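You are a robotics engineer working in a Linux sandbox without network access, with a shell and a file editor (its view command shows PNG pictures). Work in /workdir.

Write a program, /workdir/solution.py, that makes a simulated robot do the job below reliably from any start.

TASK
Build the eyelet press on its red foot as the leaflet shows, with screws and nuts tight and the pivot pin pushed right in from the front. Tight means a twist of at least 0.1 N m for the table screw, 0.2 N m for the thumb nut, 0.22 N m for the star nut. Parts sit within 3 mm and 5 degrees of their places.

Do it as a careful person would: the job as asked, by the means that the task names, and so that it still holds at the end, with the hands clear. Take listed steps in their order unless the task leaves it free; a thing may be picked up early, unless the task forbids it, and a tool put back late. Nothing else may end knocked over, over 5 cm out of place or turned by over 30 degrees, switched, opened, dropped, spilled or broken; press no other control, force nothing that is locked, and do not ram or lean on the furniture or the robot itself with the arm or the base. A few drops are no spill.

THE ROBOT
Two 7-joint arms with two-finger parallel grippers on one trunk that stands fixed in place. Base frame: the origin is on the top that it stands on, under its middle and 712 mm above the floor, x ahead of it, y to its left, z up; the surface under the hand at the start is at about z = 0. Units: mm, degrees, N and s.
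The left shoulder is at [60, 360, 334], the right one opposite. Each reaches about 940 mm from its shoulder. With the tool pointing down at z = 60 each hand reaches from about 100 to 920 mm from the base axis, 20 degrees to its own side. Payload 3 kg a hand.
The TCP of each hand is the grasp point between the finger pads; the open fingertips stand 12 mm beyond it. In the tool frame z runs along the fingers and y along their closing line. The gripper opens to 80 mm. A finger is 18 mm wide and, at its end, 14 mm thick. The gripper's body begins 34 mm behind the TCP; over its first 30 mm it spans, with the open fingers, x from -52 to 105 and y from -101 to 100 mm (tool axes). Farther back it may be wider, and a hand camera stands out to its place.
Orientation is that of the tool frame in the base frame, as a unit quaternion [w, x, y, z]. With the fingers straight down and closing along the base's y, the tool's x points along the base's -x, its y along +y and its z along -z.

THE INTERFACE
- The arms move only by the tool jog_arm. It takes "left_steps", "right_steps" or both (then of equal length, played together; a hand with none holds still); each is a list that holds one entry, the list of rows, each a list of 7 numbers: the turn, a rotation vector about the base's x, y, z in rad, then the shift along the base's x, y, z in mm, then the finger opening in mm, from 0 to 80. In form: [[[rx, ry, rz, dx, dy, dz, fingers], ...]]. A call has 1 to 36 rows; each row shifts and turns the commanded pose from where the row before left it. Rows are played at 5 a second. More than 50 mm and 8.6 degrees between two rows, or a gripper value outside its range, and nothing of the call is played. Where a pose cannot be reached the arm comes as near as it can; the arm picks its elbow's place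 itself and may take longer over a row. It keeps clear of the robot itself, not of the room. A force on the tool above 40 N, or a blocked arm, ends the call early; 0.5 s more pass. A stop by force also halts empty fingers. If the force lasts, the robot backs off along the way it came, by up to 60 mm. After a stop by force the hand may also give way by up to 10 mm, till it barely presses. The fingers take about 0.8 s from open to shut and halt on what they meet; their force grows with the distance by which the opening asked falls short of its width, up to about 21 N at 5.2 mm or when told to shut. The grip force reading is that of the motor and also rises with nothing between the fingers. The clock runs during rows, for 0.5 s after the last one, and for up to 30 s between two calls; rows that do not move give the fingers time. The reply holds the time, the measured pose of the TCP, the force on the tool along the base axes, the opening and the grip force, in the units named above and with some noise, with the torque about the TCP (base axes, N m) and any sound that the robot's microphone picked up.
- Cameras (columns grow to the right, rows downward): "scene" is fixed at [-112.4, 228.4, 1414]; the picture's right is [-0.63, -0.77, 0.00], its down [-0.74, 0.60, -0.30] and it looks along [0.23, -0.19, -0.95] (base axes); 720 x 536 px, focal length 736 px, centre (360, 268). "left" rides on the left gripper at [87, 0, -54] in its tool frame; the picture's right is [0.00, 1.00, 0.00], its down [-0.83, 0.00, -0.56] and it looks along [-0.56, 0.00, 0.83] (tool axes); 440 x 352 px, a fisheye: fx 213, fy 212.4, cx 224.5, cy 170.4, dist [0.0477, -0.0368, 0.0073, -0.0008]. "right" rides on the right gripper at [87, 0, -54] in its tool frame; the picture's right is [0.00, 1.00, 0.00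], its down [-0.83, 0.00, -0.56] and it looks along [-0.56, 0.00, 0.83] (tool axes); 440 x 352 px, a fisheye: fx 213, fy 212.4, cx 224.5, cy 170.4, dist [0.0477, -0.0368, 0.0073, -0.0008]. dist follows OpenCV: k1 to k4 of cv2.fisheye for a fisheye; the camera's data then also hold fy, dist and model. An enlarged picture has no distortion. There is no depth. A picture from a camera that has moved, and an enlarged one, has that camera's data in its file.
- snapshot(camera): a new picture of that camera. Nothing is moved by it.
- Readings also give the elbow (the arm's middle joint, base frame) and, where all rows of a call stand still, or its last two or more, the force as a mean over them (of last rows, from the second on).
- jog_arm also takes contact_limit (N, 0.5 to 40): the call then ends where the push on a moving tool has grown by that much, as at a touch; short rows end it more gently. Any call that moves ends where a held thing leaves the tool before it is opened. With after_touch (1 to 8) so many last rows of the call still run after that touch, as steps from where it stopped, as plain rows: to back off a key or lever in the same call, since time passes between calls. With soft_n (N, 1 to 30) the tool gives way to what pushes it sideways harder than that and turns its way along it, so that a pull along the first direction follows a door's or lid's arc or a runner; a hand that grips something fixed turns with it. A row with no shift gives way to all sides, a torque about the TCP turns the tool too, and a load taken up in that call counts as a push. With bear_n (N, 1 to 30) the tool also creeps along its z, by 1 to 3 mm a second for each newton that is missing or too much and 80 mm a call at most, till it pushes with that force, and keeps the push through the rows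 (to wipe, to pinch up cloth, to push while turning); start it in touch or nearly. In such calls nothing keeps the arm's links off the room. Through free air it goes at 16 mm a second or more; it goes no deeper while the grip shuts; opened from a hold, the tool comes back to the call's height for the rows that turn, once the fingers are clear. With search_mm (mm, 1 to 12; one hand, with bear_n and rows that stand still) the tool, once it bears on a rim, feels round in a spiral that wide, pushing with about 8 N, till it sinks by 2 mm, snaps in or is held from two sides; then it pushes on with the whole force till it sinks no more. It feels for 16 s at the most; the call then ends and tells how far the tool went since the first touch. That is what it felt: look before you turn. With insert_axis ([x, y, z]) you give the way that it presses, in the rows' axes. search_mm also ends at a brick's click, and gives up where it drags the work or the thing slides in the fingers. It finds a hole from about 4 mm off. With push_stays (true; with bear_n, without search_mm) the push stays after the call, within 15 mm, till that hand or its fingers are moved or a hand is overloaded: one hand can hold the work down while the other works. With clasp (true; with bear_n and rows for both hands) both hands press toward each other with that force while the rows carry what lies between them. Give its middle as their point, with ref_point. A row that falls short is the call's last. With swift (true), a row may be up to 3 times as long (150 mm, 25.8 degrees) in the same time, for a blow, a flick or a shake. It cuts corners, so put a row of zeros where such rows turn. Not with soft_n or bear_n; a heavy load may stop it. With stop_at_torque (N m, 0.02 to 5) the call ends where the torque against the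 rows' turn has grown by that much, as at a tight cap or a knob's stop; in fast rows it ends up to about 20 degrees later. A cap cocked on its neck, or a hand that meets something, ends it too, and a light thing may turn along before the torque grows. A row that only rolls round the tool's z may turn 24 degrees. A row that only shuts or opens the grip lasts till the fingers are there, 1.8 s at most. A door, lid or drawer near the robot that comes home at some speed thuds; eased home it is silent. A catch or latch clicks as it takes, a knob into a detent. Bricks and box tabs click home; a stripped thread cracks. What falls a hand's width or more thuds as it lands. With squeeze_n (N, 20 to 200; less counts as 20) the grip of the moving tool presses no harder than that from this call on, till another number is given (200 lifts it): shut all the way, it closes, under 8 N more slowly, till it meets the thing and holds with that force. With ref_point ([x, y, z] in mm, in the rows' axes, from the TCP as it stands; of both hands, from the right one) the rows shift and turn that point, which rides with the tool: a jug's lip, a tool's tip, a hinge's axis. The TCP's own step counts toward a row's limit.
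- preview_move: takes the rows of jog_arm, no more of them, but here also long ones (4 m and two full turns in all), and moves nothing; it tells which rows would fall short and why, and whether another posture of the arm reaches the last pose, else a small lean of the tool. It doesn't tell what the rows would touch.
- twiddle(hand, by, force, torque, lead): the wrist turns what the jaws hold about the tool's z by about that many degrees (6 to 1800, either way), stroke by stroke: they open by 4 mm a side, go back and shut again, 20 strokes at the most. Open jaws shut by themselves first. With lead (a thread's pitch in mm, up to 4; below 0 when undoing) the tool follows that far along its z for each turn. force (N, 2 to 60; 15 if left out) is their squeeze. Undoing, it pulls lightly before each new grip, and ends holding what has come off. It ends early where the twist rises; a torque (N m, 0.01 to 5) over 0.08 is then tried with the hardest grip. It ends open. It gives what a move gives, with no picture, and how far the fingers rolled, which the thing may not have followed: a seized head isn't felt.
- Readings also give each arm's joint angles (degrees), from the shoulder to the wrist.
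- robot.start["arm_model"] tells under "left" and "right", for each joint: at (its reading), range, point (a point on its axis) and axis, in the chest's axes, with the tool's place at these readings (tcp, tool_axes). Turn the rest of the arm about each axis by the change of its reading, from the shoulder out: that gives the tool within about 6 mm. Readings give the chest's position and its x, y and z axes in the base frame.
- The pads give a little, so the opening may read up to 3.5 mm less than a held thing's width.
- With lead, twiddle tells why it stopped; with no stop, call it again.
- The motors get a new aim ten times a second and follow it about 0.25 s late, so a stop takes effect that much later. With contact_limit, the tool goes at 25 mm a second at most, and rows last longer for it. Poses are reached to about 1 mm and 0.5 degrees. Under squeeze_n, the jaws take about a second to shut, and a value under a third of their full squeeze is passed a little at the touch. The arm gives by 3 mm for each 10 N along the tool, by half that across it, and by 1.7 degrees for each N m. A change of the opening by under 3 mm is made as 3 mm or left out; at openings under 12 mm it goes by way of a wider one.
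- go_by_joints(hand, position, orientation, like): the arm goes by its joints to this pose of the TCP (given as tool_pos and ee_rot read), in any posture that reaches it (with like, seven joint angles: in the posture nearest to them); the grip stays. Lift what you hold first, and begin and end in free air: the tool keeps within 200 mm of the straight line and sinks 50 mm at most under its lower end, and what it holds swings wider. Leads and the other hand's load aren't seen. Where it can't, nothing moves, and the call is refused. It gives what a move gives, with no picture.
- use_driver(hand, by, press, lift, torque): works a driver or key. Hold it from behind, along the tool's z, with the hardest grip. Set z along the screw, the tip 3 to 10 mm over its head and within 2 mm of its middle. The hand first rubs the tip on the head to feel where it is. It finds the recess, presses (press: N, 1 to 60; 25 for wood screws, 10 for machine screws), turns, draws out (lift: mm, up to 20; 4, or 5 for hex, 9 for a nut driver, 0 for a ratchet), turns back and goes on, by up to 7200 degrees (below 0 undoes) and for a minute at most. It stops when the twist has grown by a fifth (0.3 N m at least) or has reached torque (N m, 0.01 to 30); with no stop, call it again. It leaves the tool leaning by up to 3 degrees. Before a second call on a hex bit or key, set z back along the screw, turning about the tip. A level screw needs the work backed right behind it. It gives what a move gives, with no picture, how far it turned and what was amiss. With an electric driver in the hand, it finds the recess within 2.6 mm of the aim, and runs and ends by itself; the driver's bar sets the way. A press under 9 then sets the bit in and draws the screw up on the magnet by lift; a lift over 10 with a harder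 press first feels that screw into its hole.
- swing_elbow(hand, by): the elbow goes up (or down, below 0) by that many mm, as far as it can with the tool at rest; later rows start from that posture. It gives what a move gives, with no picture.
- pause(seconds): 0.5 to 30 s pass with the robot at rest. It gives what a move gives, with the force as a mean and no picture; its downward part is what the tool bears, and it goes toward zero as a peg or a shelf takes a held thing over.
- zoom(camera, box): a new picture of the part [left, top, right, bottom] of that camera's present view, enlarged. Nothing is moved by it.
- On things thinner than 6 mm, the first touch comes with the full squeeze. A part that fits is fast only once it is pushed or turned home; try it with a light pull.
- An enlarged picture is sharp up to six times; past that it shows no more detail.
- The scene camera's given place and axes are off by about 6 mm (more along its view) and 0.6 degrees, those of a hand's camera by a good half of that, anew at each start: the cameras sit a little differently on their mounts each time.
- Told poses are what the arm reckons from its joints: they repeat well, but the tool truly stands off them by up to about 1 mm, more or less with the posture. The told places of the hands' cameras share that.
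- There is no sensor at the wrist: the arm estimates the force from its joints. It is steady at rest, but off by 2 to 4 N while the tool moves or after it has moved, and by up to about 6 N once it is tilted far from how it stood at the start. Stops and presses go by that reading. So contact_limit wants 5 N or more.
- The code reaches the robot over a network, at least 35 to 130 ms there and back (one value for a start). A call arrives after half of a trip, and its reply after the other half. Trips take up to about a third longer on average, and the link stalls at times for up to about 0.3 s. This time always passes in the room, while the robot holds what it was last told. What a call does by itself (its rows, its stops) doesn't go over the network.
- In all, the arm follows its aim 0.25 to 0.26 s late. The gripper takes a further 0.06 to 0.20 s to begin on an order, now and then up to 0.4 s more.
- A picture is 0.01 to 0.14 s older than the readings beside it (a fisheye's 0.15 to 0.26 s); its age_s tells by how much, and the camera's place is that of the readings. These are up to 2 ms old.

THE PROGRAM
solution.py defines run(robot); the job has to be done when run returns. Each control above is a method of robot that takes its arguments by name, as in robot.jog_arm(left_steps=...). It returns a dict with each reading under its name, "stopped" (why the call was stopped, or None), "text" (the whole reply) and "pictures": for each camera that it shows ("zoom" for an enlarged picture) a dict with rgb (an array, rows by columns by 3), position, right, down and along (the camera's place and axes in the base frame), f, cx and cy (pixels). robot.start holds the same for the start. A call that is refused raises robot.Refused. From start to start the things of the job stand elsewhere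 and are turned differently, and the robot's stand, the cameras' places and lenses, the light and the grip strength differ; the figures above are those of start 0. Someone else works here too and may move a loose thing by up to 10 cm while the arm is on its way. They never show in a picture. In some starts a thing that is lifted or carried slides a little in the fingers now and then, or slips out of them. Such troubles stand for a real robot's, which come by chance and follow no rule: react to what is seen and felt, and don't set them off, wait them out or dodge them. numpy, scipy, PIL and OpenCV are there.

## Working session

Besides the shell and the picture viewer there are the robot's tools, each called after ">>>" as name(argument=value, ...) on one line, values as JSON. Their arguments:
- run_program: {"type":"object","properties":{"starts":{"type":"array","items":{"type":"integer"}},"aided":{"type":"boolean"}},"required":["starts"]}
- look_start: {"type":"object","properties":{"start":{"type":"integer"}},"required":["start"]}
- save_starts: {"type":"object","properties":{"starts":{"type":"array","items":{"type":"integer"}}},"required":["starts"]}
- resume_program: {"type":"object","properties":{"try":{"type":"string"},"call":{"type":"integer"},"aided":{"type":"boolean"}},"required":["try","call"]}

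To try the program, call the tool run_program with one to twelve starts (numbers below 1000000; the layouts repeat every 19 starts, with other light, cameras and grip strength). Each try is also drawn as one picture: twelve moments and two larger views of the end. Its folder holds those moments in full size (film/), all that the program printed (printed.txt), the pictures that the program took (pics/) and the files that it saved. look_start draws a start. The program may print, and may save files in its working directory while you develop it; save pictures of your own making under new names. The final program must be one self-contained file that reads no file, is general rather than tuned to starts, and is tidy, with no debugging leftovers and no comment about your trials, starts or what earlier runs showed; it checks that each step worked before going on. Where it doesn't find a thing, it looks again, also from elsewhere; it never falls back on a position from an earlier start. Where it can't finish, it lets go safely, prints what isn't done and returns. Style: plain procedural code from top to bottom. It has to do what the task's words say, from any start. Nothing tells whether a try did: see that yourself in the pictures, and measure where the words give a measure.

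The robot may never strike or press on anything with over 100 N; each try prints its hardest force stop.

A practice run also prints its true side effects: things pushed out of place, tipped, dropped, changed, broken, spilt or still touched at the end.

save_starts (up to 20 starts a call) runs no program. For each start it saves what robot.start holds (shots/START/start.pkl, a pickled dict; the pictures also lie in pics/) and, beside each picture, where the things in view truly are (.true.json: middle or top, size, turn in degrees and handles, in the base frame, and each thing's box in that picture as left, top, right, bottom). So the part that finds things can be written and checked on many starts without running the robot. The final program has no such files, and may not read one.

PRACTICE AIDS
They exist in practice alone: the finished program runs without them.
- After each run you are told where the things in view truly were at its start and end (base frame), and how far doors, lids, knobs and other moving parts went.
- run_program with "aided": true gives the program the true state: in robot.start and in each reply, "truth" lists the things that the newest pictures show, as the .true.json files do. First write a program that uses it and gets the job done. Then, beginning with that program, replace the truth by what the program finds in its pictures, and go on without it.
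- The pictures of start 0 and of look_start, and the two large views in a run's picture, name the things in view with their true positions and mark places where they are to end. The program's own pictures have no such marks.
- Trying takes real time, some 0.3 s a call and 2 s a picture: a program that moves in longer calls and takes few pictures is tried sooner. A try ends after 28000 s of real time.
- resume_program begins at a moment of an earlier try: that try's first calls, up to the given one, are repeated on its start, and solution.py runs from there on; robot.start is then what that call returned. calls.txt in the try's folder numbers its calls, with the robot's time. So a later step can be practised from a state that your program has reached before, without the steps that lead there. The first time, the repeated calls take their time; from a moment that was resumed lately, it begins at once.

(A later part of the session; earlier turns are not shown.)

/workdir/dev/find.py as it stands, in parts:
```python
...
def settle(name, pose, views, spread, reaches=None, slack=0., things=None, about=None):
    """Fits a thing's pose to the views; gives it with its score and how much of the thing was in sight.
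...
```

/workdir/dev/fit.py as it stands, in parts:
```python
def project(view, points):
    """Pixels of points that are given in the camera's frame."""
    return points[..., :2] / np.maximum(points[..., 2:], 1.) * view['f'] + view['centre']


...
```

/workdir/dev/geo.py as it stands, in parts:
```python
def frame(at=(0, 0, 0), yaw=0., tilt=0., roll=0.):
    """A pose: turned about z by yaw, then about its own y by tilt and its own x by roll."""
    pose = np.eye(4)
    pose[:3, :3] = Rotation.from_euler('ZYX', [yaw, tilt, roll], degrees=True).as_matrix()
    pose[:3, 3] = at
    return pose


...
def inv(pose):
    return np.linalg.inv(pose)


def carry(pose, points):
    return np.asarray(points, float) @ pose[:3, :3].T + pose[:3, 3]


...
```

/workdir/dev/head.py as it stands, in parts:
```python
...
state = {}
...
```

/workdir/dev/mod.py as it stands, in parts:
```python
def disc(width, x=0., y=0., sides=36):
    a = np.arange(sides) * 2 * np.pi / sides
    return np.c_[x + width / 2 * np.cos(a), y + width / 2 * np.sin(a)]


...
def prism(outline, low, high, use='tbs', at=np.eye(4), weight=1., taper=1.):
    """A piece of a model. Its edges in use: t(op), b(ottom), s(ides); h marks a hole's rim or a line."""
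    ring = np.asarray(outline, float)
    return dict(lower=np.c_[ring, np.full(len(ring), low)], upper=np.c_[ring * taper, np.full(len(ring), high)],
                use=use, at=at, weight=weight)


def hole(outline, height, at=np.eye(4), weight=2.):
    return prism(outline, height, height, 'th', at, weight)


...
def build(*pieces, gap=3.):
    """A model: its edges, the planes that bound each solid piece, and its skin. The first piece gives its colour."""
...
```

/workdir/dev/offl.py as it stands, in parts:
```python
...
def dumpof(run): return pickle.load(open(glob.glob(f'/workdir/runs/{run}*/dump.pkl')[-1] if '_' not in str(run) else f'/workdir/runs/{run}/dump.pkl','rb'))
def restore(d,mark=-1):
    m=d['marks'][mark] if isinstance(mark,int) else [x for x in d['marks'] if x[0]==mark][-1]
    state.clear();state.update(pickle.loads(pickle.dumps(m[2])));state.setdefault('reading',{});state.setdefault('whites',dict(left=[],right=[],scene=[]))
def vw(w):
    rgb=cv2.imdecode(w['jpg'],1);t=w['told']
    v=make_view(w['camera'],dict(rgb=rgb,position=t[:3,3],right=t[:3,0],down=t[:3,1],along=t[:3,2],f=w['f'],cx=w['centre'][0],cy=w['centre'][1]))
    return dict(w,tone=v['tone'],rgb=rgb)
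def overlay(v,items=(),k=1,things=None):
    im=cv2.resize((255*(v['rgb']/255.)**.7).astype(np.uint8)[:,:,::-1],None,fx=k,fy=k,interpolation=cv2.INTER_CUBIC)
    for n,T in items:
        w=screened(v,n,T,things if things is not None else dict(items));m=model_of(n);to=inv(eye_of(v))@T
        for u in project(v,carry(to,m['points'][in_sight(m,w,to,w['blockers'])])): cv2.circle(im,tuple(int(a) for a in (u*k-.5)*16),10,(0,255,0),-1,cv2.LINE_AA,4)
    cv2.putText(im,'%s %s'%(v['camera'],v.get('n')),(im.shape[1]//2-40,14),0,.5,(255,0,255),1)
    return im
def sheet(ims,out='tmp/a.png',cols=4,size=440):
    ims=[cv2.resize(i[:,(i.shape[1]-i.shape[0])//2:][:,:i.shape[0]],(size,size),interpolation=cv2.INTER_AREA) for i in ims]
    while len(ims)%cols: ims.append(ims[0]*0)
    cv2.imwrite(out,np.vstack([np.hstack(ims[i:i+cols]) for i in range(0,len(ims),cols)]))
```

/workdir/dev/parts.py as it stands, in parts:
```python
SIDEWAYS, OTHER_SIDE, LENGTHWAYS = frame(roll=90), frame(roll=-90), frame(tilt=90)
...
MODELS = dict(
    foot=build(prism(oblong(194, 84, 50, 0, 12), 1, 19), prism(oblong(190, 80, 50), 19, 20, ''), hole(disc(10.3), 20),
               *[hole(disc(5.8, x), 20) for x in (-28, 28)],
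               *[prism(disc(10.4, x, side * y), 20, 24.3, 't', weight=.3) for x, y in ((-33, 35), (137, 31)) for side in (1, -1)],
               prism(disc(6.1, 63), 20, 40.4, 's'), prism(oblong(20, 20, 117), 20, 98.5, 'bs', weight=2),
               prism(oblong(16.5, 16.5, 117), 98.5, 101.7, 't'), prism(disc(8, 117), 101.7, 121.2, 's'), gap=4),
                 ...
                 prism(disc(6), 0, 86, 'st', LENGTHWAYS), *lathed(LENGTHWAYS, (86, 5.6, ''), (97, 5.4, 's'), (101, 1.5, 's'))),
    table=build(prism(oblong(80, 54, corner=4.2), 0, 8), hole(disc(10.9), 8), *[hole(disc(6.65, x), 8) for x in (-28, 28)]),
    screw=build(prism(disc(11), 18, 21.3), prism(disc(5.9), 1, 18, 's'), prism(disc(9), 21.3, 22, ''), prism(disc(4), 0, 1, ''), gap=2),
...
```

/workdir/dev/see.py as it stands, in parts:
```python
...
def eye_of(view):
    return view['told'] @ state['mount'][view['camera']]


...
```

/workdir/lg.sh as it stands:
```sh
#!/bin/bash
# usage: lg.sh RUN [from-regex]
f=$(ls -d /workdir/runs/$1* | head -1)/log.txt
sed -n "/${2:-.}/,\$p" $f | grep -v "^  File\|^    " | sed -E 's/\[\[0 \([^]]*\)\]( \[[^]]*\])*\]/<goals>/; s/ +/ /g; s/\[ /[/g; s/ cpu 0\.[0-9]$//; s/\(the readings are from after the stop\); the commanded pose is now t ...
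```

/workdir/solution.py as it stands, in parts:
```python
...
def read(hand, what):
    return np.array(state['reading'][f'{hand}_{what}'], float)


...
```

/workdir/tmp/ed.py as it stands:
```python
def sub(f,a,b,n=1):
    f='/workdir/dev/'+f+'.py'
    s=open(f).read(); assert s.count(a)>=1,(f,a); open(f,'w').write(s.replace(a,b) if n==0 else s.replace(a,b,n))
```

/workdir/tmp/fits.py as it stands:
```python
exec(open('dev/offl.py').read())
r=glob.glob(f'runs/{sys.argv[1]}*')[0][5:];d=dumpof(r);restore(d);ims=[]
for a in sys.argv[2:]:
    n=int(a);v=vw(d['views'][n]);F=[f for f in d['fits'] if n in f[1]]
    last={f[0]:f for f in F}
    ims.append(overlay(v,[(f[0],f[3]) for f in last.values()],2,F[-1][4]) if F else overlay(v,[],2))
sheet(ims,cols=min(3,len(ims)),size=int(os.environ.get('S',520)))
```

```bash
cd /workdir && ls runs | tail -12; ls runs/027_start4; W=200 ./lg.sh 027_start4 'MARK mount screw2' | grep -v "found\|jog_arm" | head -90
```

```text
019_start0
020_start0
021_start0
022_start0
023_start0
024_start0
025_start0
026_start0
027_start0
027_start2
027_start4
027_start6
calls.txt
dump.pkl
film
film.png
log.txt
pics
printed.txt
solution.py
[240 311s] MARK mount screw2
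[240 311s] plan_move driver <dict> <goals> [(0.0 0 0.0 | 0 0.0 0)] 25.00 <function leaves_rear_free at 0x7f105b6209a0> -> <right tilt 0 cost 6 15 wait -45 at (175.3 42.1 14.0 | 114.3 -2.2 0) top [175.
[248 346s] fit driver [119] d [-2.66 1.39 0. ] [0. -0. 1.28] score 0.54 sight 1.00
[250 352s] fit driver [120] d [-0.58 0.07 0. ] [0. 0. -0.25] score 0.60 sight 0.97
[259 365s] fit driver [121] hold d [0.01 0.09 -0.01] [-0. 0.04 0.31] score 0.46 sight 0.55
[261 372s] take driver <right tilt 0 cost 6 15 wait -45 at (175.3 42.1 14.0 | 114.3 -2.2 0) top [175. 42. 159.]> -> None
[261 372s] MARK held driver
[269 386s] fit driver [123, 122] hold d [-0.05 -0.01 0.2 ] [-0.09 -0.35 0.05] score 0.43 sight 1.35
[269 386s] fit driver [123, 122] hold d [0.12 0.24 -0.21] [-0.47 0.04 0.27] score 0.45 sight 1.35
[278 400s] widths 26.3 32.6 [3.3 -1.8 0.3] [-3.5 2.4 -2.3]
[282 407s] fit driver [125, 124] hold d [-0.89 0.34 -0.01] [-0.18 -0.68 -0.11] score 0.62 sight 1.47
[282 407s] fit driver [125, 124] hold d [-0.56 0.39 0.15] [-0.25 -0.32 -0.15] score 0.64 sight 1.48
[284 411s] hand_over right (-80.0 0 0.0 | 0 90.0 0) 33 -> None
[284 411s] MARK passed driver
[287 414s] fit driver [126] hold d [-0.68 0.04 1.15] [0. -0.48 -0. ] score 0.58 sight 0.81
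[287 414s] fit driver [126] hold d [0.03 0.06 0.02] [-0.02 -0.04 -0. ] score 0.50 sight 0.75
[287 414s] SLID driver (0 0 1.1 | 0 -0.5 0)
[288 419s] bring left <24> [(0.0 0 0.0 | 0 0.0 0) (0.0 0 0.0 | 0 0.0 -45.0) (0.0 0 0.0 | 0 0.0 45.0)] 15 -> <left tilt -90 cost 8 0 wait -45 at (334.5 93.1 225.4 | -90.0 0.3 -0.3) top [335. 93. 320.]>
[290 419s] fit driver [128, 127] hold d [0.28 0.23 0.21] [-0.13 0.18 0. ] score 0.60 sight 0.80
[290 419s] fit driver [128, 127] hold d [0.02 0.21 0.03] [-0.15 -0. -0. ] score 0.60 sight 0.81
[291 419s] fit foot [129] d [-0.25 0.19 -0. ] [-0. 0. 0.01] score 0.45 sight 0.18
[296 426s] before (333.0 96.0 226.1 | 89.8 -0.2 -180.0) [40.6 -19.7 3.7 156.9 1.6 42.9 -47.2]
[297 471s] > use_driver turned: 53.0 / stopped: the bit has left its recess
[297 471s] after (328.8 107.2 201.5 | -27.1 1.2 180.0) [55.5 -18.2 -13.3 159.3 -5.9 39.8 -159.5] [-1.8 -0.1 -1. ] the bit has left its recess 53.0
[302 480s] fit driver [131] hold d [1.15 -0.21 2.15] [0.09 0.77 -0. ] score 0.16 sight 0.82
[302 480s] fit driver [131] hold d [-0.1 -0.33 -0.02] [0.14 -0.02 0. ] score 0.09 sight 0.80
[302 480s] SLID driver (0.0 -0.1 2.2 | 0 0.8 0.1)
[303 484s] bring left <24> [(0.0 0 0.0 | 0 0.0 0) (0.0 0 0.0 | 0 0.0 -45.0) (0.0 0 0.0 | 0 0.0 45.0)] 15 -> <left tilt -89 cost 8 0 wait -45 at (334.5 93.0 226.4 | -75.0 0.8 -0.4) top [335. 93. 321.]>
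[305 484s] fit driver [133, 132] hold d [0.84 -0.46 -0.03] [0.22 0.58 -0. ] score 0.33 sight 0.82
[305 484s] fit driver [133, 132] hold d [0.12 -0.55 0.01] [0.31 0.07 -0. ] score 0.31 sight 0.82
[306 484s] fit foot [134] d [-0.37 0.19 -0. ] [-0. 0. 0.04] score 0.45 sight 0.27
[307 486s] before (334.6 92.9 228.9 | 104.8 0 180.0) [42.3 -19.5 2. 156.3 0.9 43.2 -31.7]
[308 562s] > use_driver turned: 261.0
[308 562s] after (326.2 113.1 207.4 | -82.6 6.1 177.2) [72.6 -19.5 -30.5 156. -15.2 48.6 -207.6] [-2.7 -0.5 -0.1] None 261.0
[315 576s] fit driver [136] hold d [1.32 -0.05 -0.63] [0.02 0.88 -0. ] score 0.19 sight 0.79
[315 576s] fit driver [136] hold d [0.06 -0. 0. ] [-0.01 0.02 -0. ] score 0.11 sight 0.80
[315 576s] SLID driver (0.0 0 -0.6 | 0 0.9 0)
[316 581s] bring left <24> [(0.0 0 0.0 | 0 0.0 0) (0.0 0 0.0 | 0 0.0 -45.0) (0.0 0 0.0 | 0 0.0 45.0)] 15 -> <left tilt -90 cost 9 0 wait -45 at (334.6 93.3 227.9 | 0 0 0) top [335. 93. 323.]>
[318 581s] fit driver [138, 137] hold d [2.28 -0.42 -0.26] [0.21 1.58 -0. ] score 0.31 sight 0.79
[318 581s] fit driver [138, 137] hold d [0.13 -0.31 -0.01] [0.17 0.07 -0. ] score 0.19 sight 0.79
[318 581s] SLID driver (0 -0.1 -0.2 | 0 1.6 0.2)
[318 581s] fit driver [138, 137] hold d [0.05 -1.45 -0.01] [0.9 0.02 -0.01] score 0.54 sight 0.81
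[319 581s] fit foot [139] d [-0.18 0.26 0. ] [0. -0. 0.01] score 0.58 sight 0.81
[320 583s] before (342.7 97.7 227.7 | -179.7 -0.1 179.9) [42.6 -18.8 0.2 155.9 0.1 43.1 43.1]
[321 645s] > use_driver turned: 81.0
[321 645s] after (323.6 94.3 214.9 | -80.5 6.3 177.0) [84.1 -20.1 -39.7 153.2 -17.8 51.1 -201.1] [-2.1 0.3 0.4] None 81.0
[326 652s] fit driver [141] hold d [1.9 -0.3 0.25] [0.16 1.25 -0. ] score 0.53 sight 0.77
[326 652s] fit driver [141] hold d [0.2 -0.32 0.01] [0.16 0.07 0. ] score 0.53 sight 0.76
[327 657s] bring left <24> [(0.0 0 0.0 | 0 0.0 0) (0.0 0 0.0 | 0 0.0 -45.0) (0.0 0 0.0 | 0 0.0 45.0)] 15 -> <left tilt -87 cost 8 0 wait -45 at (334.3 92.6 226.8 | 180.0 -2.5 1.1) top [334. 93. 322.]>
[329 657s] fit driver [143, 142] hold d [-2.18 -0.2 6.11] [0.14 -1.54 0. ] score 0.39 sight 0.80
[329 657s] fit driver [143, 142] hold d [-0.13 -0.66 -0.04] [0.38 -0.05 -0. ] score 0.47 sight 0.77
[329 657s] fit driver [143, 142] hold d [-0.09 -0.65 -0.06] [0.43 -0.05 -0. ] score 0.47 sight 0.76
[330 657s] fit foot [144] d [-0.53 0.04 -0. ] [-0. 0. 0.03] score 0.62 sight 0.82
[336 666s] before (325.0 87.7 226.9 | 0.3 -0.2 179.9) [41.3 -20. 4.8 157.1 2.3 42.6 -135.6]
[342 738s] fit driver [146] hold d [-1.55 0.2 2.59] [-0.08 -1.02 -0. ] score 0.22 sight 0.78
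[342 738s] fit driver [146] hold d [-0.02 0.17 -0.01] [-0.07 0.01 0. ] score 0.12 sight 0.76
[342 738s] SLID driver (0.0 0.1 2.6 | 0 -1.0 -0.1)
[343 742s] bring left <24> [(0.0 0 0.0 | 0 0.0 0) (0.0 0 0.0 | 0 0.0 -45.0) (0.0 0 0.0 | 0 0.0 45.0)] 15 -> <left tilt -88 cost 8 0 wait -45 at (334.4 92.6 226.8 | 180.0 -2.5 1.5) top [334. 93. 322.]>
[345 742s] fit driver [148, 147] hold d [0.28 1.22 3.18] [-0.67 0.14 -0. ] score 0.39 sight 0.80
[345 742s] fit driver [148, 147] hold d [0. 1.26 0.03] [-0.68 -0.01 -0. ] score 0.44 sight 0.78
[345 742s] fit driver [148, 147] hold d [-0.05 1.22 0.05] [-0.75 -0.04 -0. ] score 0.45 sight 0.78
[346 742s] fit foot [149] d [-0.43 0.27 -0. ] [0. 0. 0.03] score 0.62 sight 0.82
[348 746s] before (329.9 91.0 229.4 | 0.2 0.1 -179.9) [33.5 -20.3 12. 156.5 6. 43.8 -139.3]
[354 817s] fit driver [151] hold d [3.81 0.2 1.28] [-0.09 2.48 0. ] score 0.41 sight 0.78
[354 817s] fit driver [151] hold d [0.22 -0.03 0.02] [0.01 0.08 0. ] score 0.43 sight 0.78
[355 821s] bring left <24> [(0.0 0 0.0 | 0 0.0 0) (0.0 0 0.0 | 0 0.0 -45.0) (0.0 0 0.0 | 0 0.0 45.0)] 15 -> <left tilt -89 cost 8 0 wait -45 at (334.4 92.9 229.4 | -180.0 -1.4 0.7) top [334. 93. 324.]
[357 821s] fit driver [153, 152] hold d [1.91 0.26 7.02] [-0.13 1.24 0. ] score 0.29 sight 0.82
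[357 821s] fit driver [153, 152] hold d [0.2 0.34 0.01] [-0.17 0.09 -0. ] score 0.45 sight 0.78
[357 821s] fit driver [153, 152] hold d [0.12 0.33 0.01] [-0.19 0.07 -0. ] score 0.45 sight 0.78
[358 821s] fit foot [154] d [-0.72 0.3 0. ] [0. 0. 0.] score 0.55 sight 0.82
[364 830s] before (329.2 91.6 228.5 | -0.5 0.3 -179.9) [41.1 -19.9 4. 156.6 2.2 43.6 -137.2]
[365 852s] > use_driver turned: 164.0 / stopped: the bit has left its recess
[365 852s] after (341.3 96.5 209.0 | 3.2 7.6 179.3) [42.7 -14.1 -1.4 153.5 7.7 45.8 -141.1] [-0.9 0.4 -0.2] the bit has left its recess 164.0
[370 859s] fit driver [156] hold d [2.89 -0.04 1.98] [0.03 1.85 -0. ] score 0.42 sight 0.79
[370 859s] fit driver [156] hold d [0.21 -0.17 -0. ] [0.09 0.1 0. ] score 0.36 sight 0.78
[370 859s] SLID driver (0.2 0 2.0 | 0 1.9 0)
[371 863s] bring left <24> [(0.0 0 0.0 | 0 0.0 0) (0.0 0 0.0 | 0 0.0 -45.0) (0.0 0 0.0 | 0 0.0 45.0)] 15 -> <left tilt -89 cost 8 0 wait -45 at (334.4 92.9 229.0 | -180.0 -1.5 0.5) top [334. 93. 324.]
[373 863s] fit driver [158, 157] hold d [0.28 0.28 4.57] [-0.11 0.17 -0. ] score 0.29 sight 0.82
[373 863s] fit driver [158, 157] hold d [0.18 0.29 0.02] [-0.13 0.06 -0. ] score 0.42 sight 0.79
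[373 863s] fit driver [158, 157] hold d [0.11 0.28 0.03] [-0.14 0.05 -0. ] score 0.42 sight 0.79
[374 863s] fit foot [159] d [-0.77 -0.03 -0. ] [-0. 0. 0.01] score 0.59 sight 0.82
[377 868s] before (322.6 91.3 230.3 | 0 0.1 -179.9) [40.6 -21.1 5.3 157.3 2.8 43.9 -136.4]
[378 891s] > use_driver turned: 52.0 / stopped: the bit has slid off the head
[378 891s] after (337.0 93.6 212.8 | 95.6 7.1 177.7) [29.6 -20.3 15.5 161.3 15.4 32.3 -52.4] [-1.3 1.5 -4.9] the bit has slid off the head 52.0
[383 899s] fit driver [161] hold d [3.42 0.23 -0.43] [-0.1 2.18 0. ] score 0.42 sight 0.79
[383 899s] fit driver [161] hold d [0.21 -0. -0. ] [0.01 0.1 -0. ] score 0.45 sight 0.79
[384 904s] bring left <24> [(0.0 0 0.0 | 0 0.0 0) (0.0 0 0.0 | 0 0.0 -45.0) (0.0 0 0.0 | 0 0.0 45.0)] 15 -> <left tilt -87 cost 7 0 wait -45 at (334.3 93.0 230.9 | 180.0 -3.4 0.4) top [334. 93. 326.]>
[386 904s] fit driver [163, 162] hold d [1.9 0.15 -0.4 ] [-0.07 1.18 0. ] score 0.41 sight 0.78
[386 904s] fit driver [163, 162] hold d [0.27 0.14 0.01] [-0.06 0.11 0. ] score 0.43 sight 0.79
[386 904s] fit driver [163, 162] hold d [0.2 0.14 0.01] [-0.07 0.11 0. ] score 0.43 sight 0.79
```

```bash
cd /workdir && S=480 python tmp/fits.py 027_start4 122 124 125 128 130 131 && grep -n "use_driver" runs/027_start4/calls.txt | head -5; sed -n 1,30p runs/027_start4/printed.txt
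```

```text
297:297 470.8 s use_driver
308:308 562.4 s use_driver
321:321 645.0 s use_driver
337:337 728.5 s use_driver
349:349 808.9 s use_driver
T: screw1 screw1 did not get tight
T: screw1 screw1 did not get tight
T: screw1 screw1 did not get tight
T: screw1 screw1 did not get tight
FAILED n
    else: raise Trouble('gave up')
          ^^^^^^^^^^^^^^^^^^^^^^^^
<run_path>.Trouble: gave up
```

View /workdir/tmp/a.png

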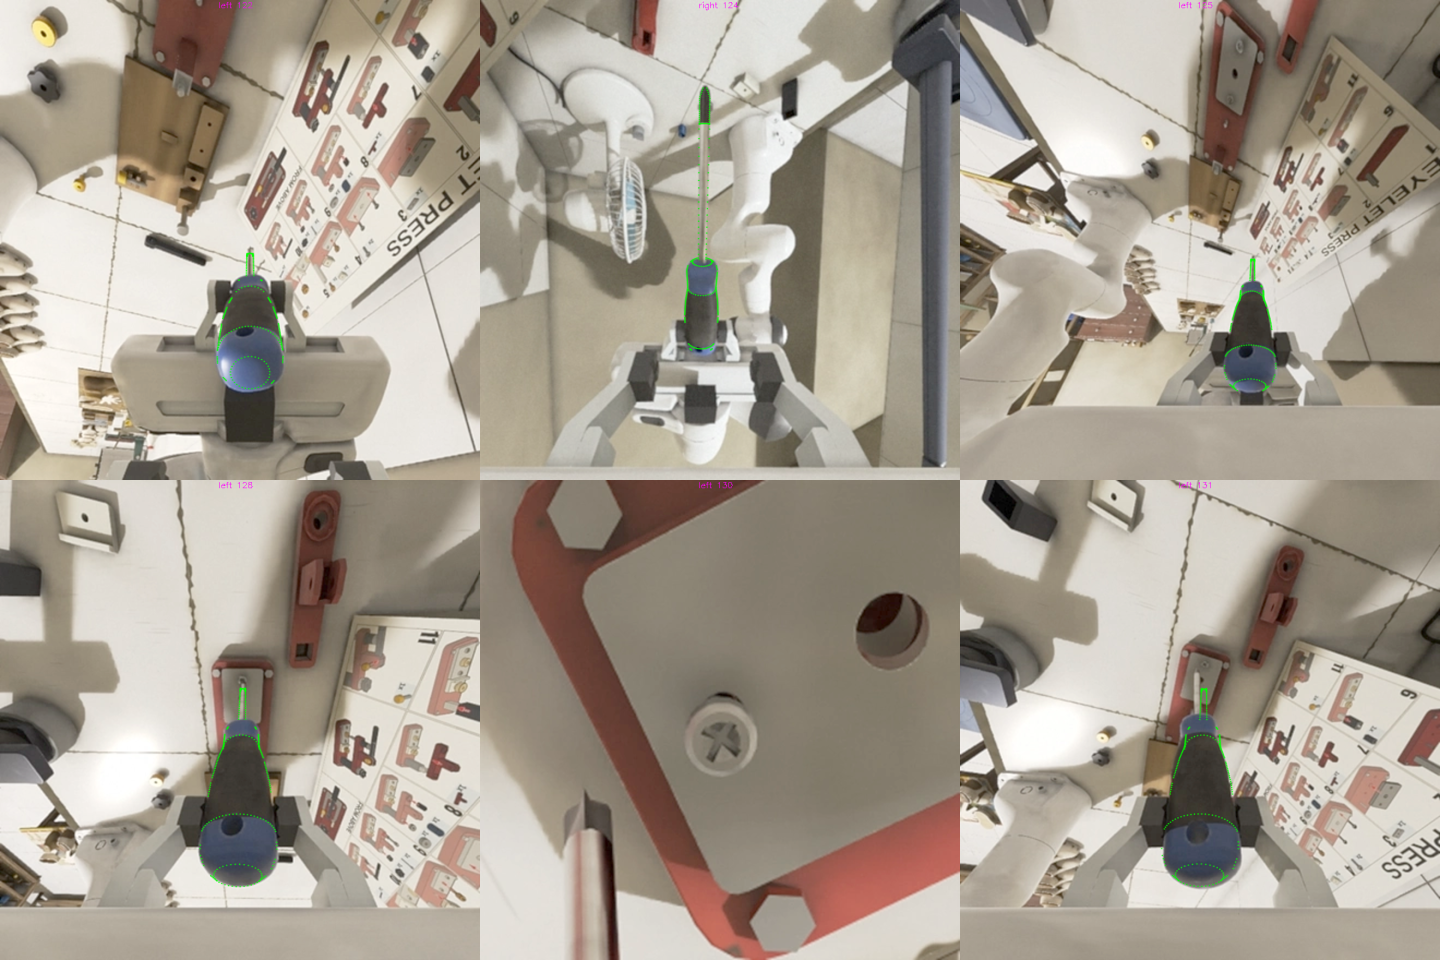

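```bash
cd /workdir && S=700 python tmp/fits.py 027_start4 127 137 && W=220 ./lg.sh 027_start2 'MARK passed driver' | grep -v "found\|jog_arm\|fit \|bring" | head -60
```

```text
[294 408s] MARK passed driver
[307 424s] before (334.0 39.8 224.4 | -60.1 0.1 179.9) [59.3 -1.9 -3.7 138.3 0. 43.5 -64.3]
[322 480s] before (331.9 41.7 224.4 | -134.7 0.1 -180.0) [45.5 -1.9 10.5 138.3 0.3 43.5 10.4]
[323 503s] > use_driver turned: 206.0 / stopped: the bit has left its recess
[323 503s] after (338.9 41.9 208.1 | 178.0 -1.8 -178.0) [42.9 1.7 12.2 136.1 0. 45. 57.1] [-1. -0.2 1.8] the bit has left its recess 206.0
[331 515s] SLID driver (0.0 0.1 -0.9 | 0 -2.0 0)
[338 524s] before (327.8 37.6 222.5 | -134.8 -0.1 -179.8) [44.3 -2.5 11.8 139.3 0.4 43.4 10.6]
[339 573s] > use_driver turned: 51.0 / stopped: the bit has left its recess
[339 573s] after (326.0 51.4 198.0 | -165.3 -2.1 -178.7) [42.5 2.8 14.4 136.6 -0.4 43.1 42.5] [-1.4 -0.1 1.2] the bit has left its recess 51.0
[354 593s] before (326.2 41.3 222.5 | 179.2 -0.2 179.8) [23.6 -2.6 32.8 139. 2.5 43.1 55.4]
[355 616s] > use_driver turned: 51.0 / stopped: the bit has slid off the head
[355 616s] after (332.5 43.7 199.0 | -49.6 -1.9 -177.5) [25.2 0.8 31.2 140.2 -4.9 37.4 -70.2] [-1.2 1.3 -2.3] the bit has slid off the head 51.0
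[370 638s] before (326.0 43.1 222.3 | -179.9 -0.2 -179.8) [17.8 -2.3 38.8 138.5 2.2 43.6 54.9]
[371 660s] > use_driver turned: 36.0 / stopped: the bit has slid off the head
[371 660s] after (332.6 47.1 193.1 | -60.5 -2.4 -178.0) [21. 2.7 35.7 138.8 -7.6 38.6 -57.1] [0.6 -1.5 0.1] the bit has slid off the head 36.0
[381 676s] before (325.0 41.7 222.3 | -179.9 0.1 179.9) [19.1 -2.9 37.5 139.1 2.5 43. 54.7]
[390 751s] SLID driver (-0.2 0 1.5 | 0 -4.2 -0.1)
[393 755s] before (311.9 41.6 222.3 | 179.7 0.1 180.0) [42.4 -3.5 15.5 140.4 1.2 42.8 57.4]
[394 814s] > use_driver turned: 420.0 / stopped: the bit has left its recess
[394 814s] after (330.3 45.7 209.4 | -175.0 -9.9 179.7) [34.9 3.1 19.4 133.5 8.7 50.2 43.3] [0.1 0.3 0.9] the bit has left its recess 420.0
[409 836s] before (342.9 22.9 221.4 | -75.6 -0.1 179.8) [61.6 -2.9 -8.1 139.9 -0.5 43.1 -50.4]
[424 919s] before (320.6 25.5 221.9 | -135.3 0.1 -179.9) [35. -5. 21. 142.1 2.4 42.5 9.5]
[425 955s] > use_driver turned: 34.0 / stopped: the bit has slid off the head
[425 955s] after (337.4 39.9 203.4 | -84.4 -9.4 -179.4) [31.8 4.1 25.2 133.3 -10.5 50.4 -31.3] [-1.2 -1.4 1.2] the bit has slid off the head 34.0
[438 973s] before (320.1 26.1 221.6 | -135.2 -0.1 179.9) [30. -5. 26.1 141.9 3.5 42.7 8.7]
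[439 996s] > use_driver turned: 0 / stopped: the bit has slid off the head
[439 996s] after (337.2 44.5 192.2 | -45.2 -9.6 -179.6) [27.1 4. 30.6 136.8 -17.2 42.8 -64.1] [-1.7 -0.7 0.3] the bit has slid off the head 0.0
[448 1009s] SLID driver (0.6 0 -6.6 | 0 -1.0 0.1)
[455 1019s] before (342.2 20.4 214.3 | -74.9 -0.4 -180.0) [92.1 -3. -38.7 140.6 -3.3 42.1 -49.2]
[456 1047s] > use_driver turned: 102.0 / stopped: the bit has left its recess
[456 1047s] after (325.0 54.0 175.0 | 166.9 -8.9 179.1) [92.1 7.4 -36.4 136.4 19.7 41.7 53.6] [-0.6 -1.5 2.4] the bit has left its recess 102.0
[471 1068s] before (322.9 20.5 214.1 | -120.3 -0.3 180.0) [58.2 -4.1 -2.8 142.7 -0.3 41.6 -4.1]
[472 1097s] > use_driver turned: 79.0 / stopped: the work gives way under the push
[472 1097s] after (317.4 45.1 165.4 | -108.9 -10.1 -173.5) [56.1 7.8 3.6 134.5 -12.1 47. -3. ] [0.7 0.4 2.6] the work gives way under the push 79.0
[474 1101s] TROUBLE drive screw1 screw1 did not get tight
[474 1101s] MARK trouble
[490 1124s] before (310.0 41.7 214.1 | 179.7 -0.5 179.8) [8.5 -3.9 49.6 140.9 5.1 41.8 54.5]
[491 1159s] > use_driver turned: 0 / stopped: the bit has slid off the head
[491 1159s] after (329.4 49.7 143.3 | 89.0 -17.9 -174.8) [-33.9 57.9 79.4 140.4 -72.1 40.9 -172.5] [-1.1 -1.6 0.1] the bit has slid off the head 0.0
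[505 1183s] before (308.8 41.3 213.9 | 179.9 -0.1 179.9) [40.1 -2.8 18.1 141.1 1.6 41.6 57.1]
[506 1197s] > use_driver turned: 0 / stopped: no touch within 4 cm
[506 1197s] after (308.4 41.0 135.9 | 179.8 -0.1 179.9) [40. 7.9 17.6 143. -4.5 29.6 61.5] [0.1 -1. 1.1] no touch within 4 cm 0.0
[521 1218s] before (308.5 41.7 213.3 | 179.9 0.2 -179.9) [9.3 -3.9 49.2 141. 4.1 41.6 55.4]
[522 1232s] > use_driver turned: 0 / stopped: no touch within 4 cm
[522 1232s] after (308.0 42.2 135.2 | -180.0 0.2 -179.9) [12.1 11. 44.5 142.5 -15.8 30.5 69.8] [0.5 -0.9 1.8] no touch within 4 cm 0.0
[534 1249s] before (308.7 40.8 213.6 | 180.0 -0.1 -179.9) [11. -4. 47.4 141.1 4.4 41.8 55.1]
[535 1264s] > use_driver turned: 0 / stopped: no touch within 4 cm
[535 1264s] after (308.6 41.5 135.6 | 179.5 -0.1 -179.9) [13.3 10.7 43.2 142.5 -14.4 30.6 69. ] [-1. -1.8 0.6] no touch within 4 cm 0.0
[547 1281s] before (313.9 28.1 213.4 | -149.7 0.1 179.9) [71.9 -4.1 -15.2 142.9 -1.6 40.9 27.7]
[548 1296s] > use_driver turned: 0 / stopped: no touch within 4 cm
[548 1296s] after (314.2 27.7 135.0 | -149.7 0.1 179.9) [70.9 6.7 -13.7 144.7 3.4 28.5 24.1] [-0.8 0.5 1.2] no touch within 4 cm 0.0
[563 1315s] before (313.0 28.4 214.0 | -149.7 0.2 -179.7) [67.8 -4.1 -10.8 142.7 -1.6 41.4 28. ]
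[564 1330s] > use_driver turned: 0 / stopped: no touch within 4 cm
[564 1330s] after (313.1 28.4 135.0 | -149.8 0.4 180.0) [66.8 6.6 -9.6 144.8 2.1 28.5 25.2] [0.4 -0.9 3.9] no touch within 4 cm 0.0
[579 1350s] before (313.8 28.3 214.1 | -150.5 0 -179.9) [63.7 -4. -6.9 142.6 -0.8 41.4 27.8]
[580 1365s] > use_driver turned: 0 / stopped: no touch within 4 cm
[580 1365s] after (313.2 29.3 135.6 | -150.5 0 -179.9) [62.9 6.6 -5.7 144.4 1.3 29.1 26.5] [0.3 -1. 1.2] no touch within 4 cm 0.0
[593 1382s] before (313.2 29.0 213.4 | -150.0 0.1 179.9) [71.6 -4.1 -14.7 142.8 -1.5 41.1 28.1]
[594 1397s] > use_driver turned: 0 / stopped: no touch within 4 cm
[594 1397s] after (313.5 28.8 135.2 | -150.0 0.1 179.9) [70.5 6.8 -13.2 144.6 3.2 28.8 24.6] [-1. 0. 1.4] no touch within 4 cm 0.0
```

View /workdir/tmp/a.png

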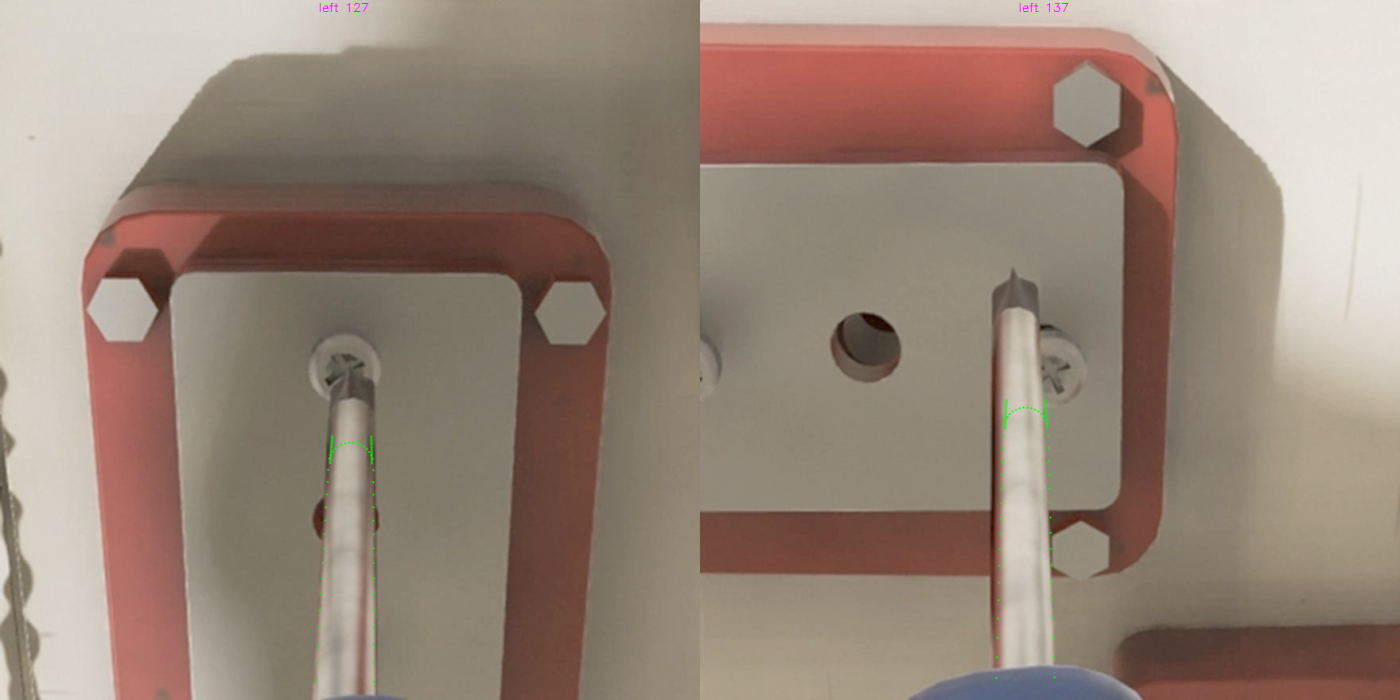

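```bash
cd /workdir && grep -n "squeeze_n" dev/*.py runs/*/solution.py | cut -c1-200 | head; cat > tmp/tips.py <<'E'
exec(open('dev/offl.py').read())
ims=[]
for r in ('025_start0','027_start2','027_start4'):
    d=dumpof(r);restore(d)
    F=[f for f in d['fits'] if f[0]=='driver' and len(f[1])==2 and d['views'][f[1][0]]['camera']==d['views'][f[1][1]]['camera']]
    seen=[]
    for f in F:
        if f[1][1] not in seen: seen.append(f[1][1])
    print(r,seen)
    for n in seen[:8]:
        v=vw(d['views'][n]); ims.append(overlay(v,[],1))
sheet(ims,cols=6,size=300)
E
OMP_NUM_THREADS=1 python tmp/tips.py
```

```text
025_start0 [1, 6, 11, 16, 26]
027_start2 [128, 133, 138, 143, 148, 153, 158, 163, 168, 173, 178, 183, 188, 193, 198, 203, 208, 213, 218, 223, 228, 233, 238, 243, 248, 253, 258, 263, 268, 273, 278, 283, 288, 293, 298, 303, 308, 313, 318, 323, 328, 333, 338, 343, 348, 353, 358, 363, 368, 373, 378, 383, 388, 393, 398, 403, 408, 413, 418, 423, 428, 433, 438, 443, 448, 453, 458, 463, 468]
027_start4 [127, 132, 137, 142, 147, 152, 157, 162, 167, 172, 177, 182, 187, 192, 197, 202, 207, 212, 217, 222, 227, 232, 237, 242, 247, 252, 257, 262, 267, 272, 277, 282, 287, 292, 297, 302, 307, 312, 317, 322, 327, 332, 337, 342, 347, 352, 357, 362]
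```

View /workdir/tmp/a.png

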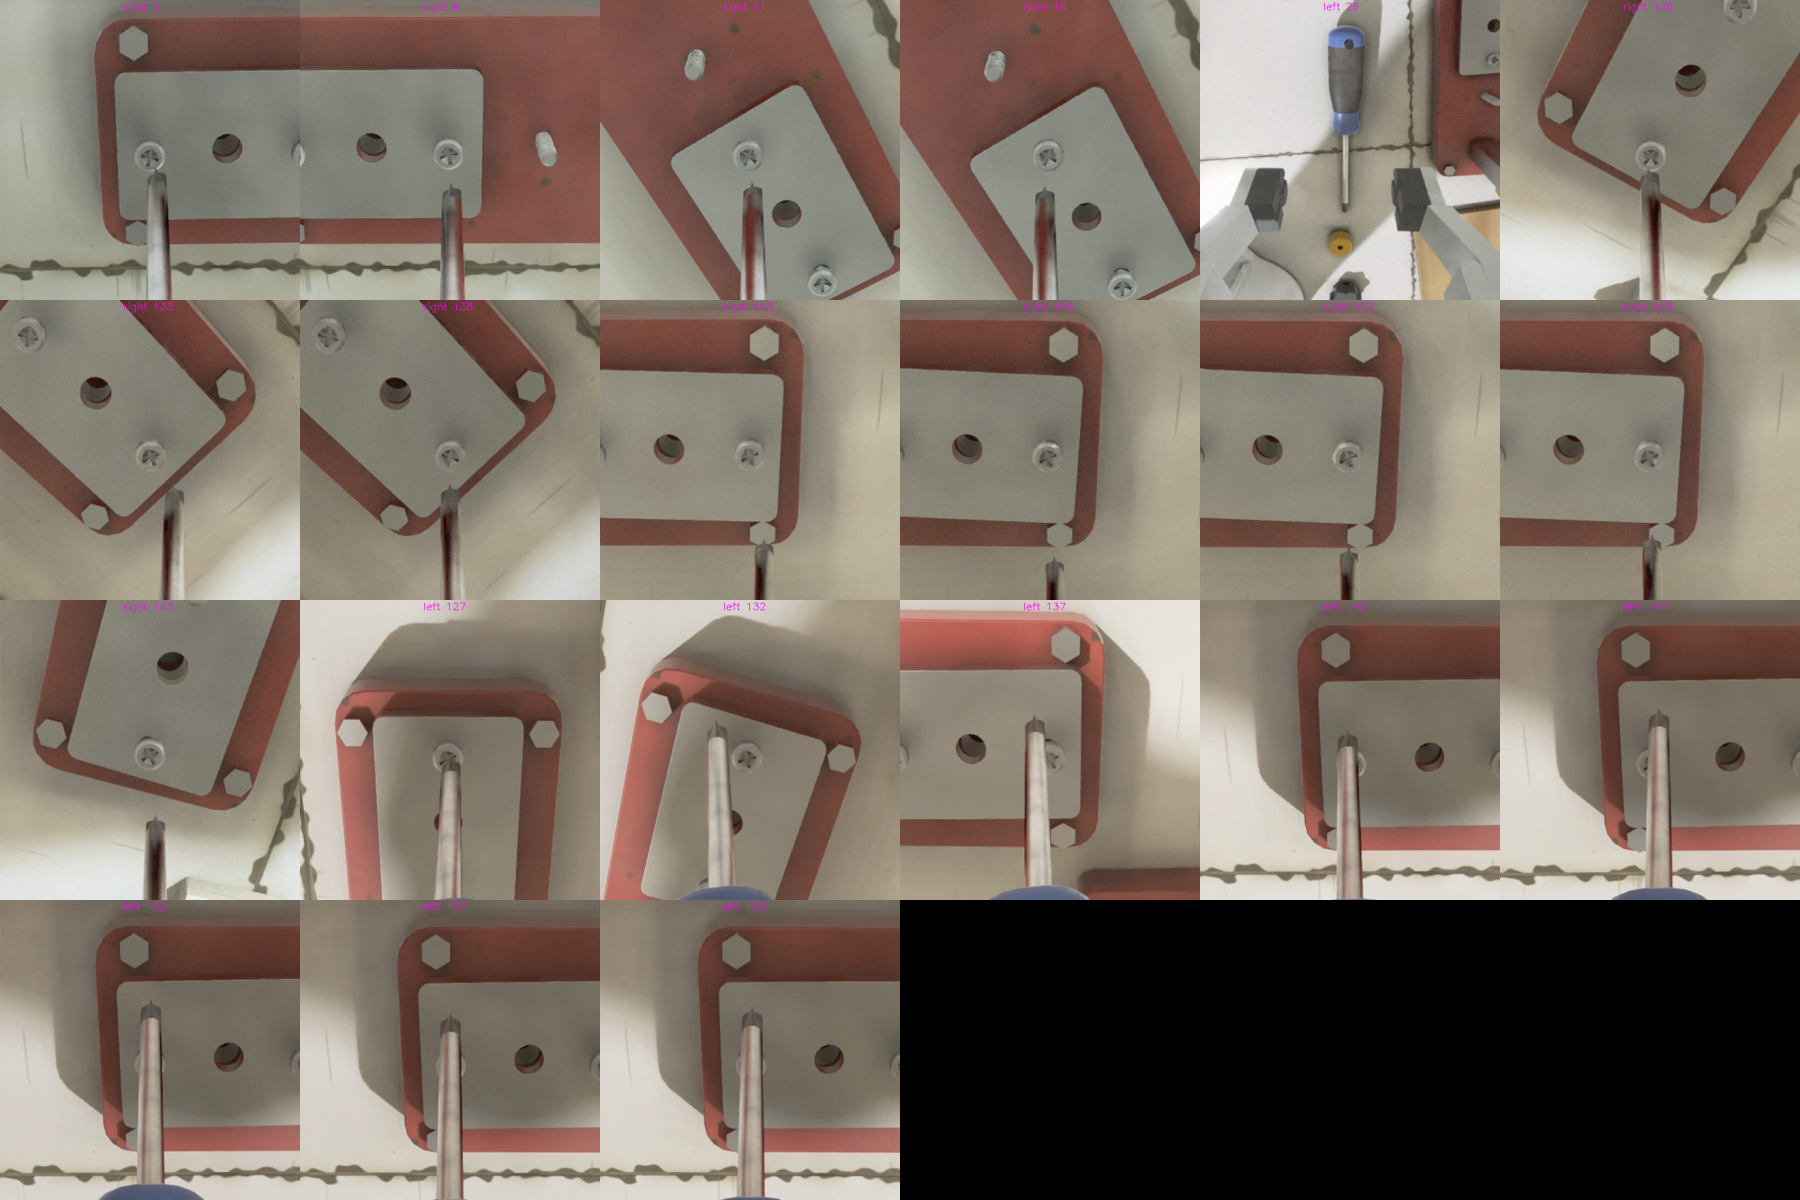

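```bash
cd /workdir && python - <<'E'
exec(open('tmp/ed.py').read())
sub('parts',"""    table=build(""","""    bit=build(prism(disc(5.9), 50, 86, 's', LENGTHWAYS, .3), prism(disc(5.9), 86, 94.5, 'st', LENGTHWAYS, 2), hole(disc(6), 86, LENGTHWAYS, 1)),
    table=build(""")
E
cat > tmp/tips.py <<'E'
exec(open('dev/offl.py').read())
MODELS['bit']=build(prism(disc(5.9), 50, 86, 's', LENGTHWAYS, .3), prism(disc(5.9), 84, 86, 't', LENGTHWAYS, 1),prism(disc(5.9), 86, 94.5, 's', LENGTHWAYS, 1), prism(disc(5.9), 93, 94.5, 't', LENGTHWAYS, 2))
ims=[]
for r in ('025_start0','027_start2','027_start4'):
    d=dumpof(r);restore(d)
    F=[f for f in d['fits'] if f[0]=='driver' and len(f[1])==2 and d['views'][f[1][0]]['camera']==d['views'][f[1][1]]['camera']]
    seen={}
    for f in F: seen[f[1][1]]=f
    for n in list(seen)[:8]:
        if r[:3]=='025' and n==26: continue
        v=vw(d['views'][n]); hand=v['camera']
        T=v['told']@inv(state['lens'][hand]['place'])
        pose=T@frame((0,0,80),0,-90); 
        t=time.time()
        p,s,sh=settle('bit',pose,[v],(.3,.3,.1,2,4,.01),things={},about=T)
        print(r,n,carry(inv(T)@p,(101,0,0)),'old',carry(inv(T)@seen[n][3],(101,0,0)),'%.2f %.2f %.1fs'%(s,sh,time.time()-t))
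        im=overlay(v,[('bit',p)],2,{}); u=(2*project(v,carry(inv(eye_of(v))@p,(90,0,0)))).astype(int)
        im=cv2.copyMakeBorder(im,150,150,150,150,0)[u[1]:u[1]+300,u[0]:u[0]+300]
        ims.append(im)
sheet(ims,cols=7,size=240)
E
OMP_NUM_THREADS=1 python tmp/tips.py
```

```text
025_start0 1 [  2.98  -1.77 180.97] old [  1.48  -1.83 181.17] 0.59 1.00 0.0s
025_start0 6 [ -7.45  -0.05 180.85] old [ -3.31  -0.26 180.89] 0.67 1.00 0.0s
025_start0 11 [-13.89   0.34 180.47] old [-11.33   0.21 180.65] 0.67 1.00 0.0s
025_start0 16 [-15.49   0.78 180.33] old [-11.65   0.76 180.61] 0.60 1.00 0.0s
027_start2 128 [ -8.78  -0.83 180.78] old [ -2.28  -0.99 180.77] 0.31 1.00 0.0s
027_start2 133 [ -6.42   7.15 180.75] old [ -2.65  -0.67 180.73] 0.52 1.00 0.0s
027_start2 138 [ -9.5   -0.54 180.75] old [ -9.03  -0.4  179.69] 0.48 1.00 0.0s
027_start2 143 [  2.96  12.57 180.54] old [ -8.84   0.67 179.78] 0.36 1.00 0.0s
027_start2 148 [  6.81  13.3  180.38] old [ -9.27   0.41 179.54] 0.40 1.00 0.0s
027_start2 153 [  6.91  13.59 180.36] old [ -9.48   1.25 179.73] 0.39 1.00 0.0s
027_start2 158 [  1.62  14.14 180.44] old [-22.74   2.14 179.98] 0.35 1.00 0.0s
027_start2 163 [-12.67   3.31 180.53] old [-22.12   3.81 180.08] 0.34 1.00 0.0s
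027_start4 127 [  4.3    1.21 180.94] old [ -2.94   1.03 182.3 ] 0.59 1.00 0.0s
027_start4 132 [  0.12  -8.06 180.82] old [ -0.1   -0.58 184.59] 0.43 1.00 0.0s
027_start4 137 [  2.27  -4.85 180.92] old [  8.24  -4.39 183.73] 0.37 1.00 0.0s
027_start4 142 [ 14.12  -5.49 180.37] old [  7.53  -5.25 183.64] 0.41 1.00 0.0s
027_start4 147 [ 19.76  -2.9  179.9 ] old [  4.    -1.9  186.45] 0.29 1.00 0.0s
027_start4 152 [ -3.43  -2.31 180.95] old [  4.39  -1.64 186.41] 0.43 1.00 0.0s
027_start4 157 [ -2.07  -1.88 180.98] old [ 10.55  -1.2  187.84] 0.35 1.00 0.0s
027_start4 162 [ 17.73  -0.77 180.13] old [ 11.01  -0.81 187.84] 0.45 1.00 0.0s
```

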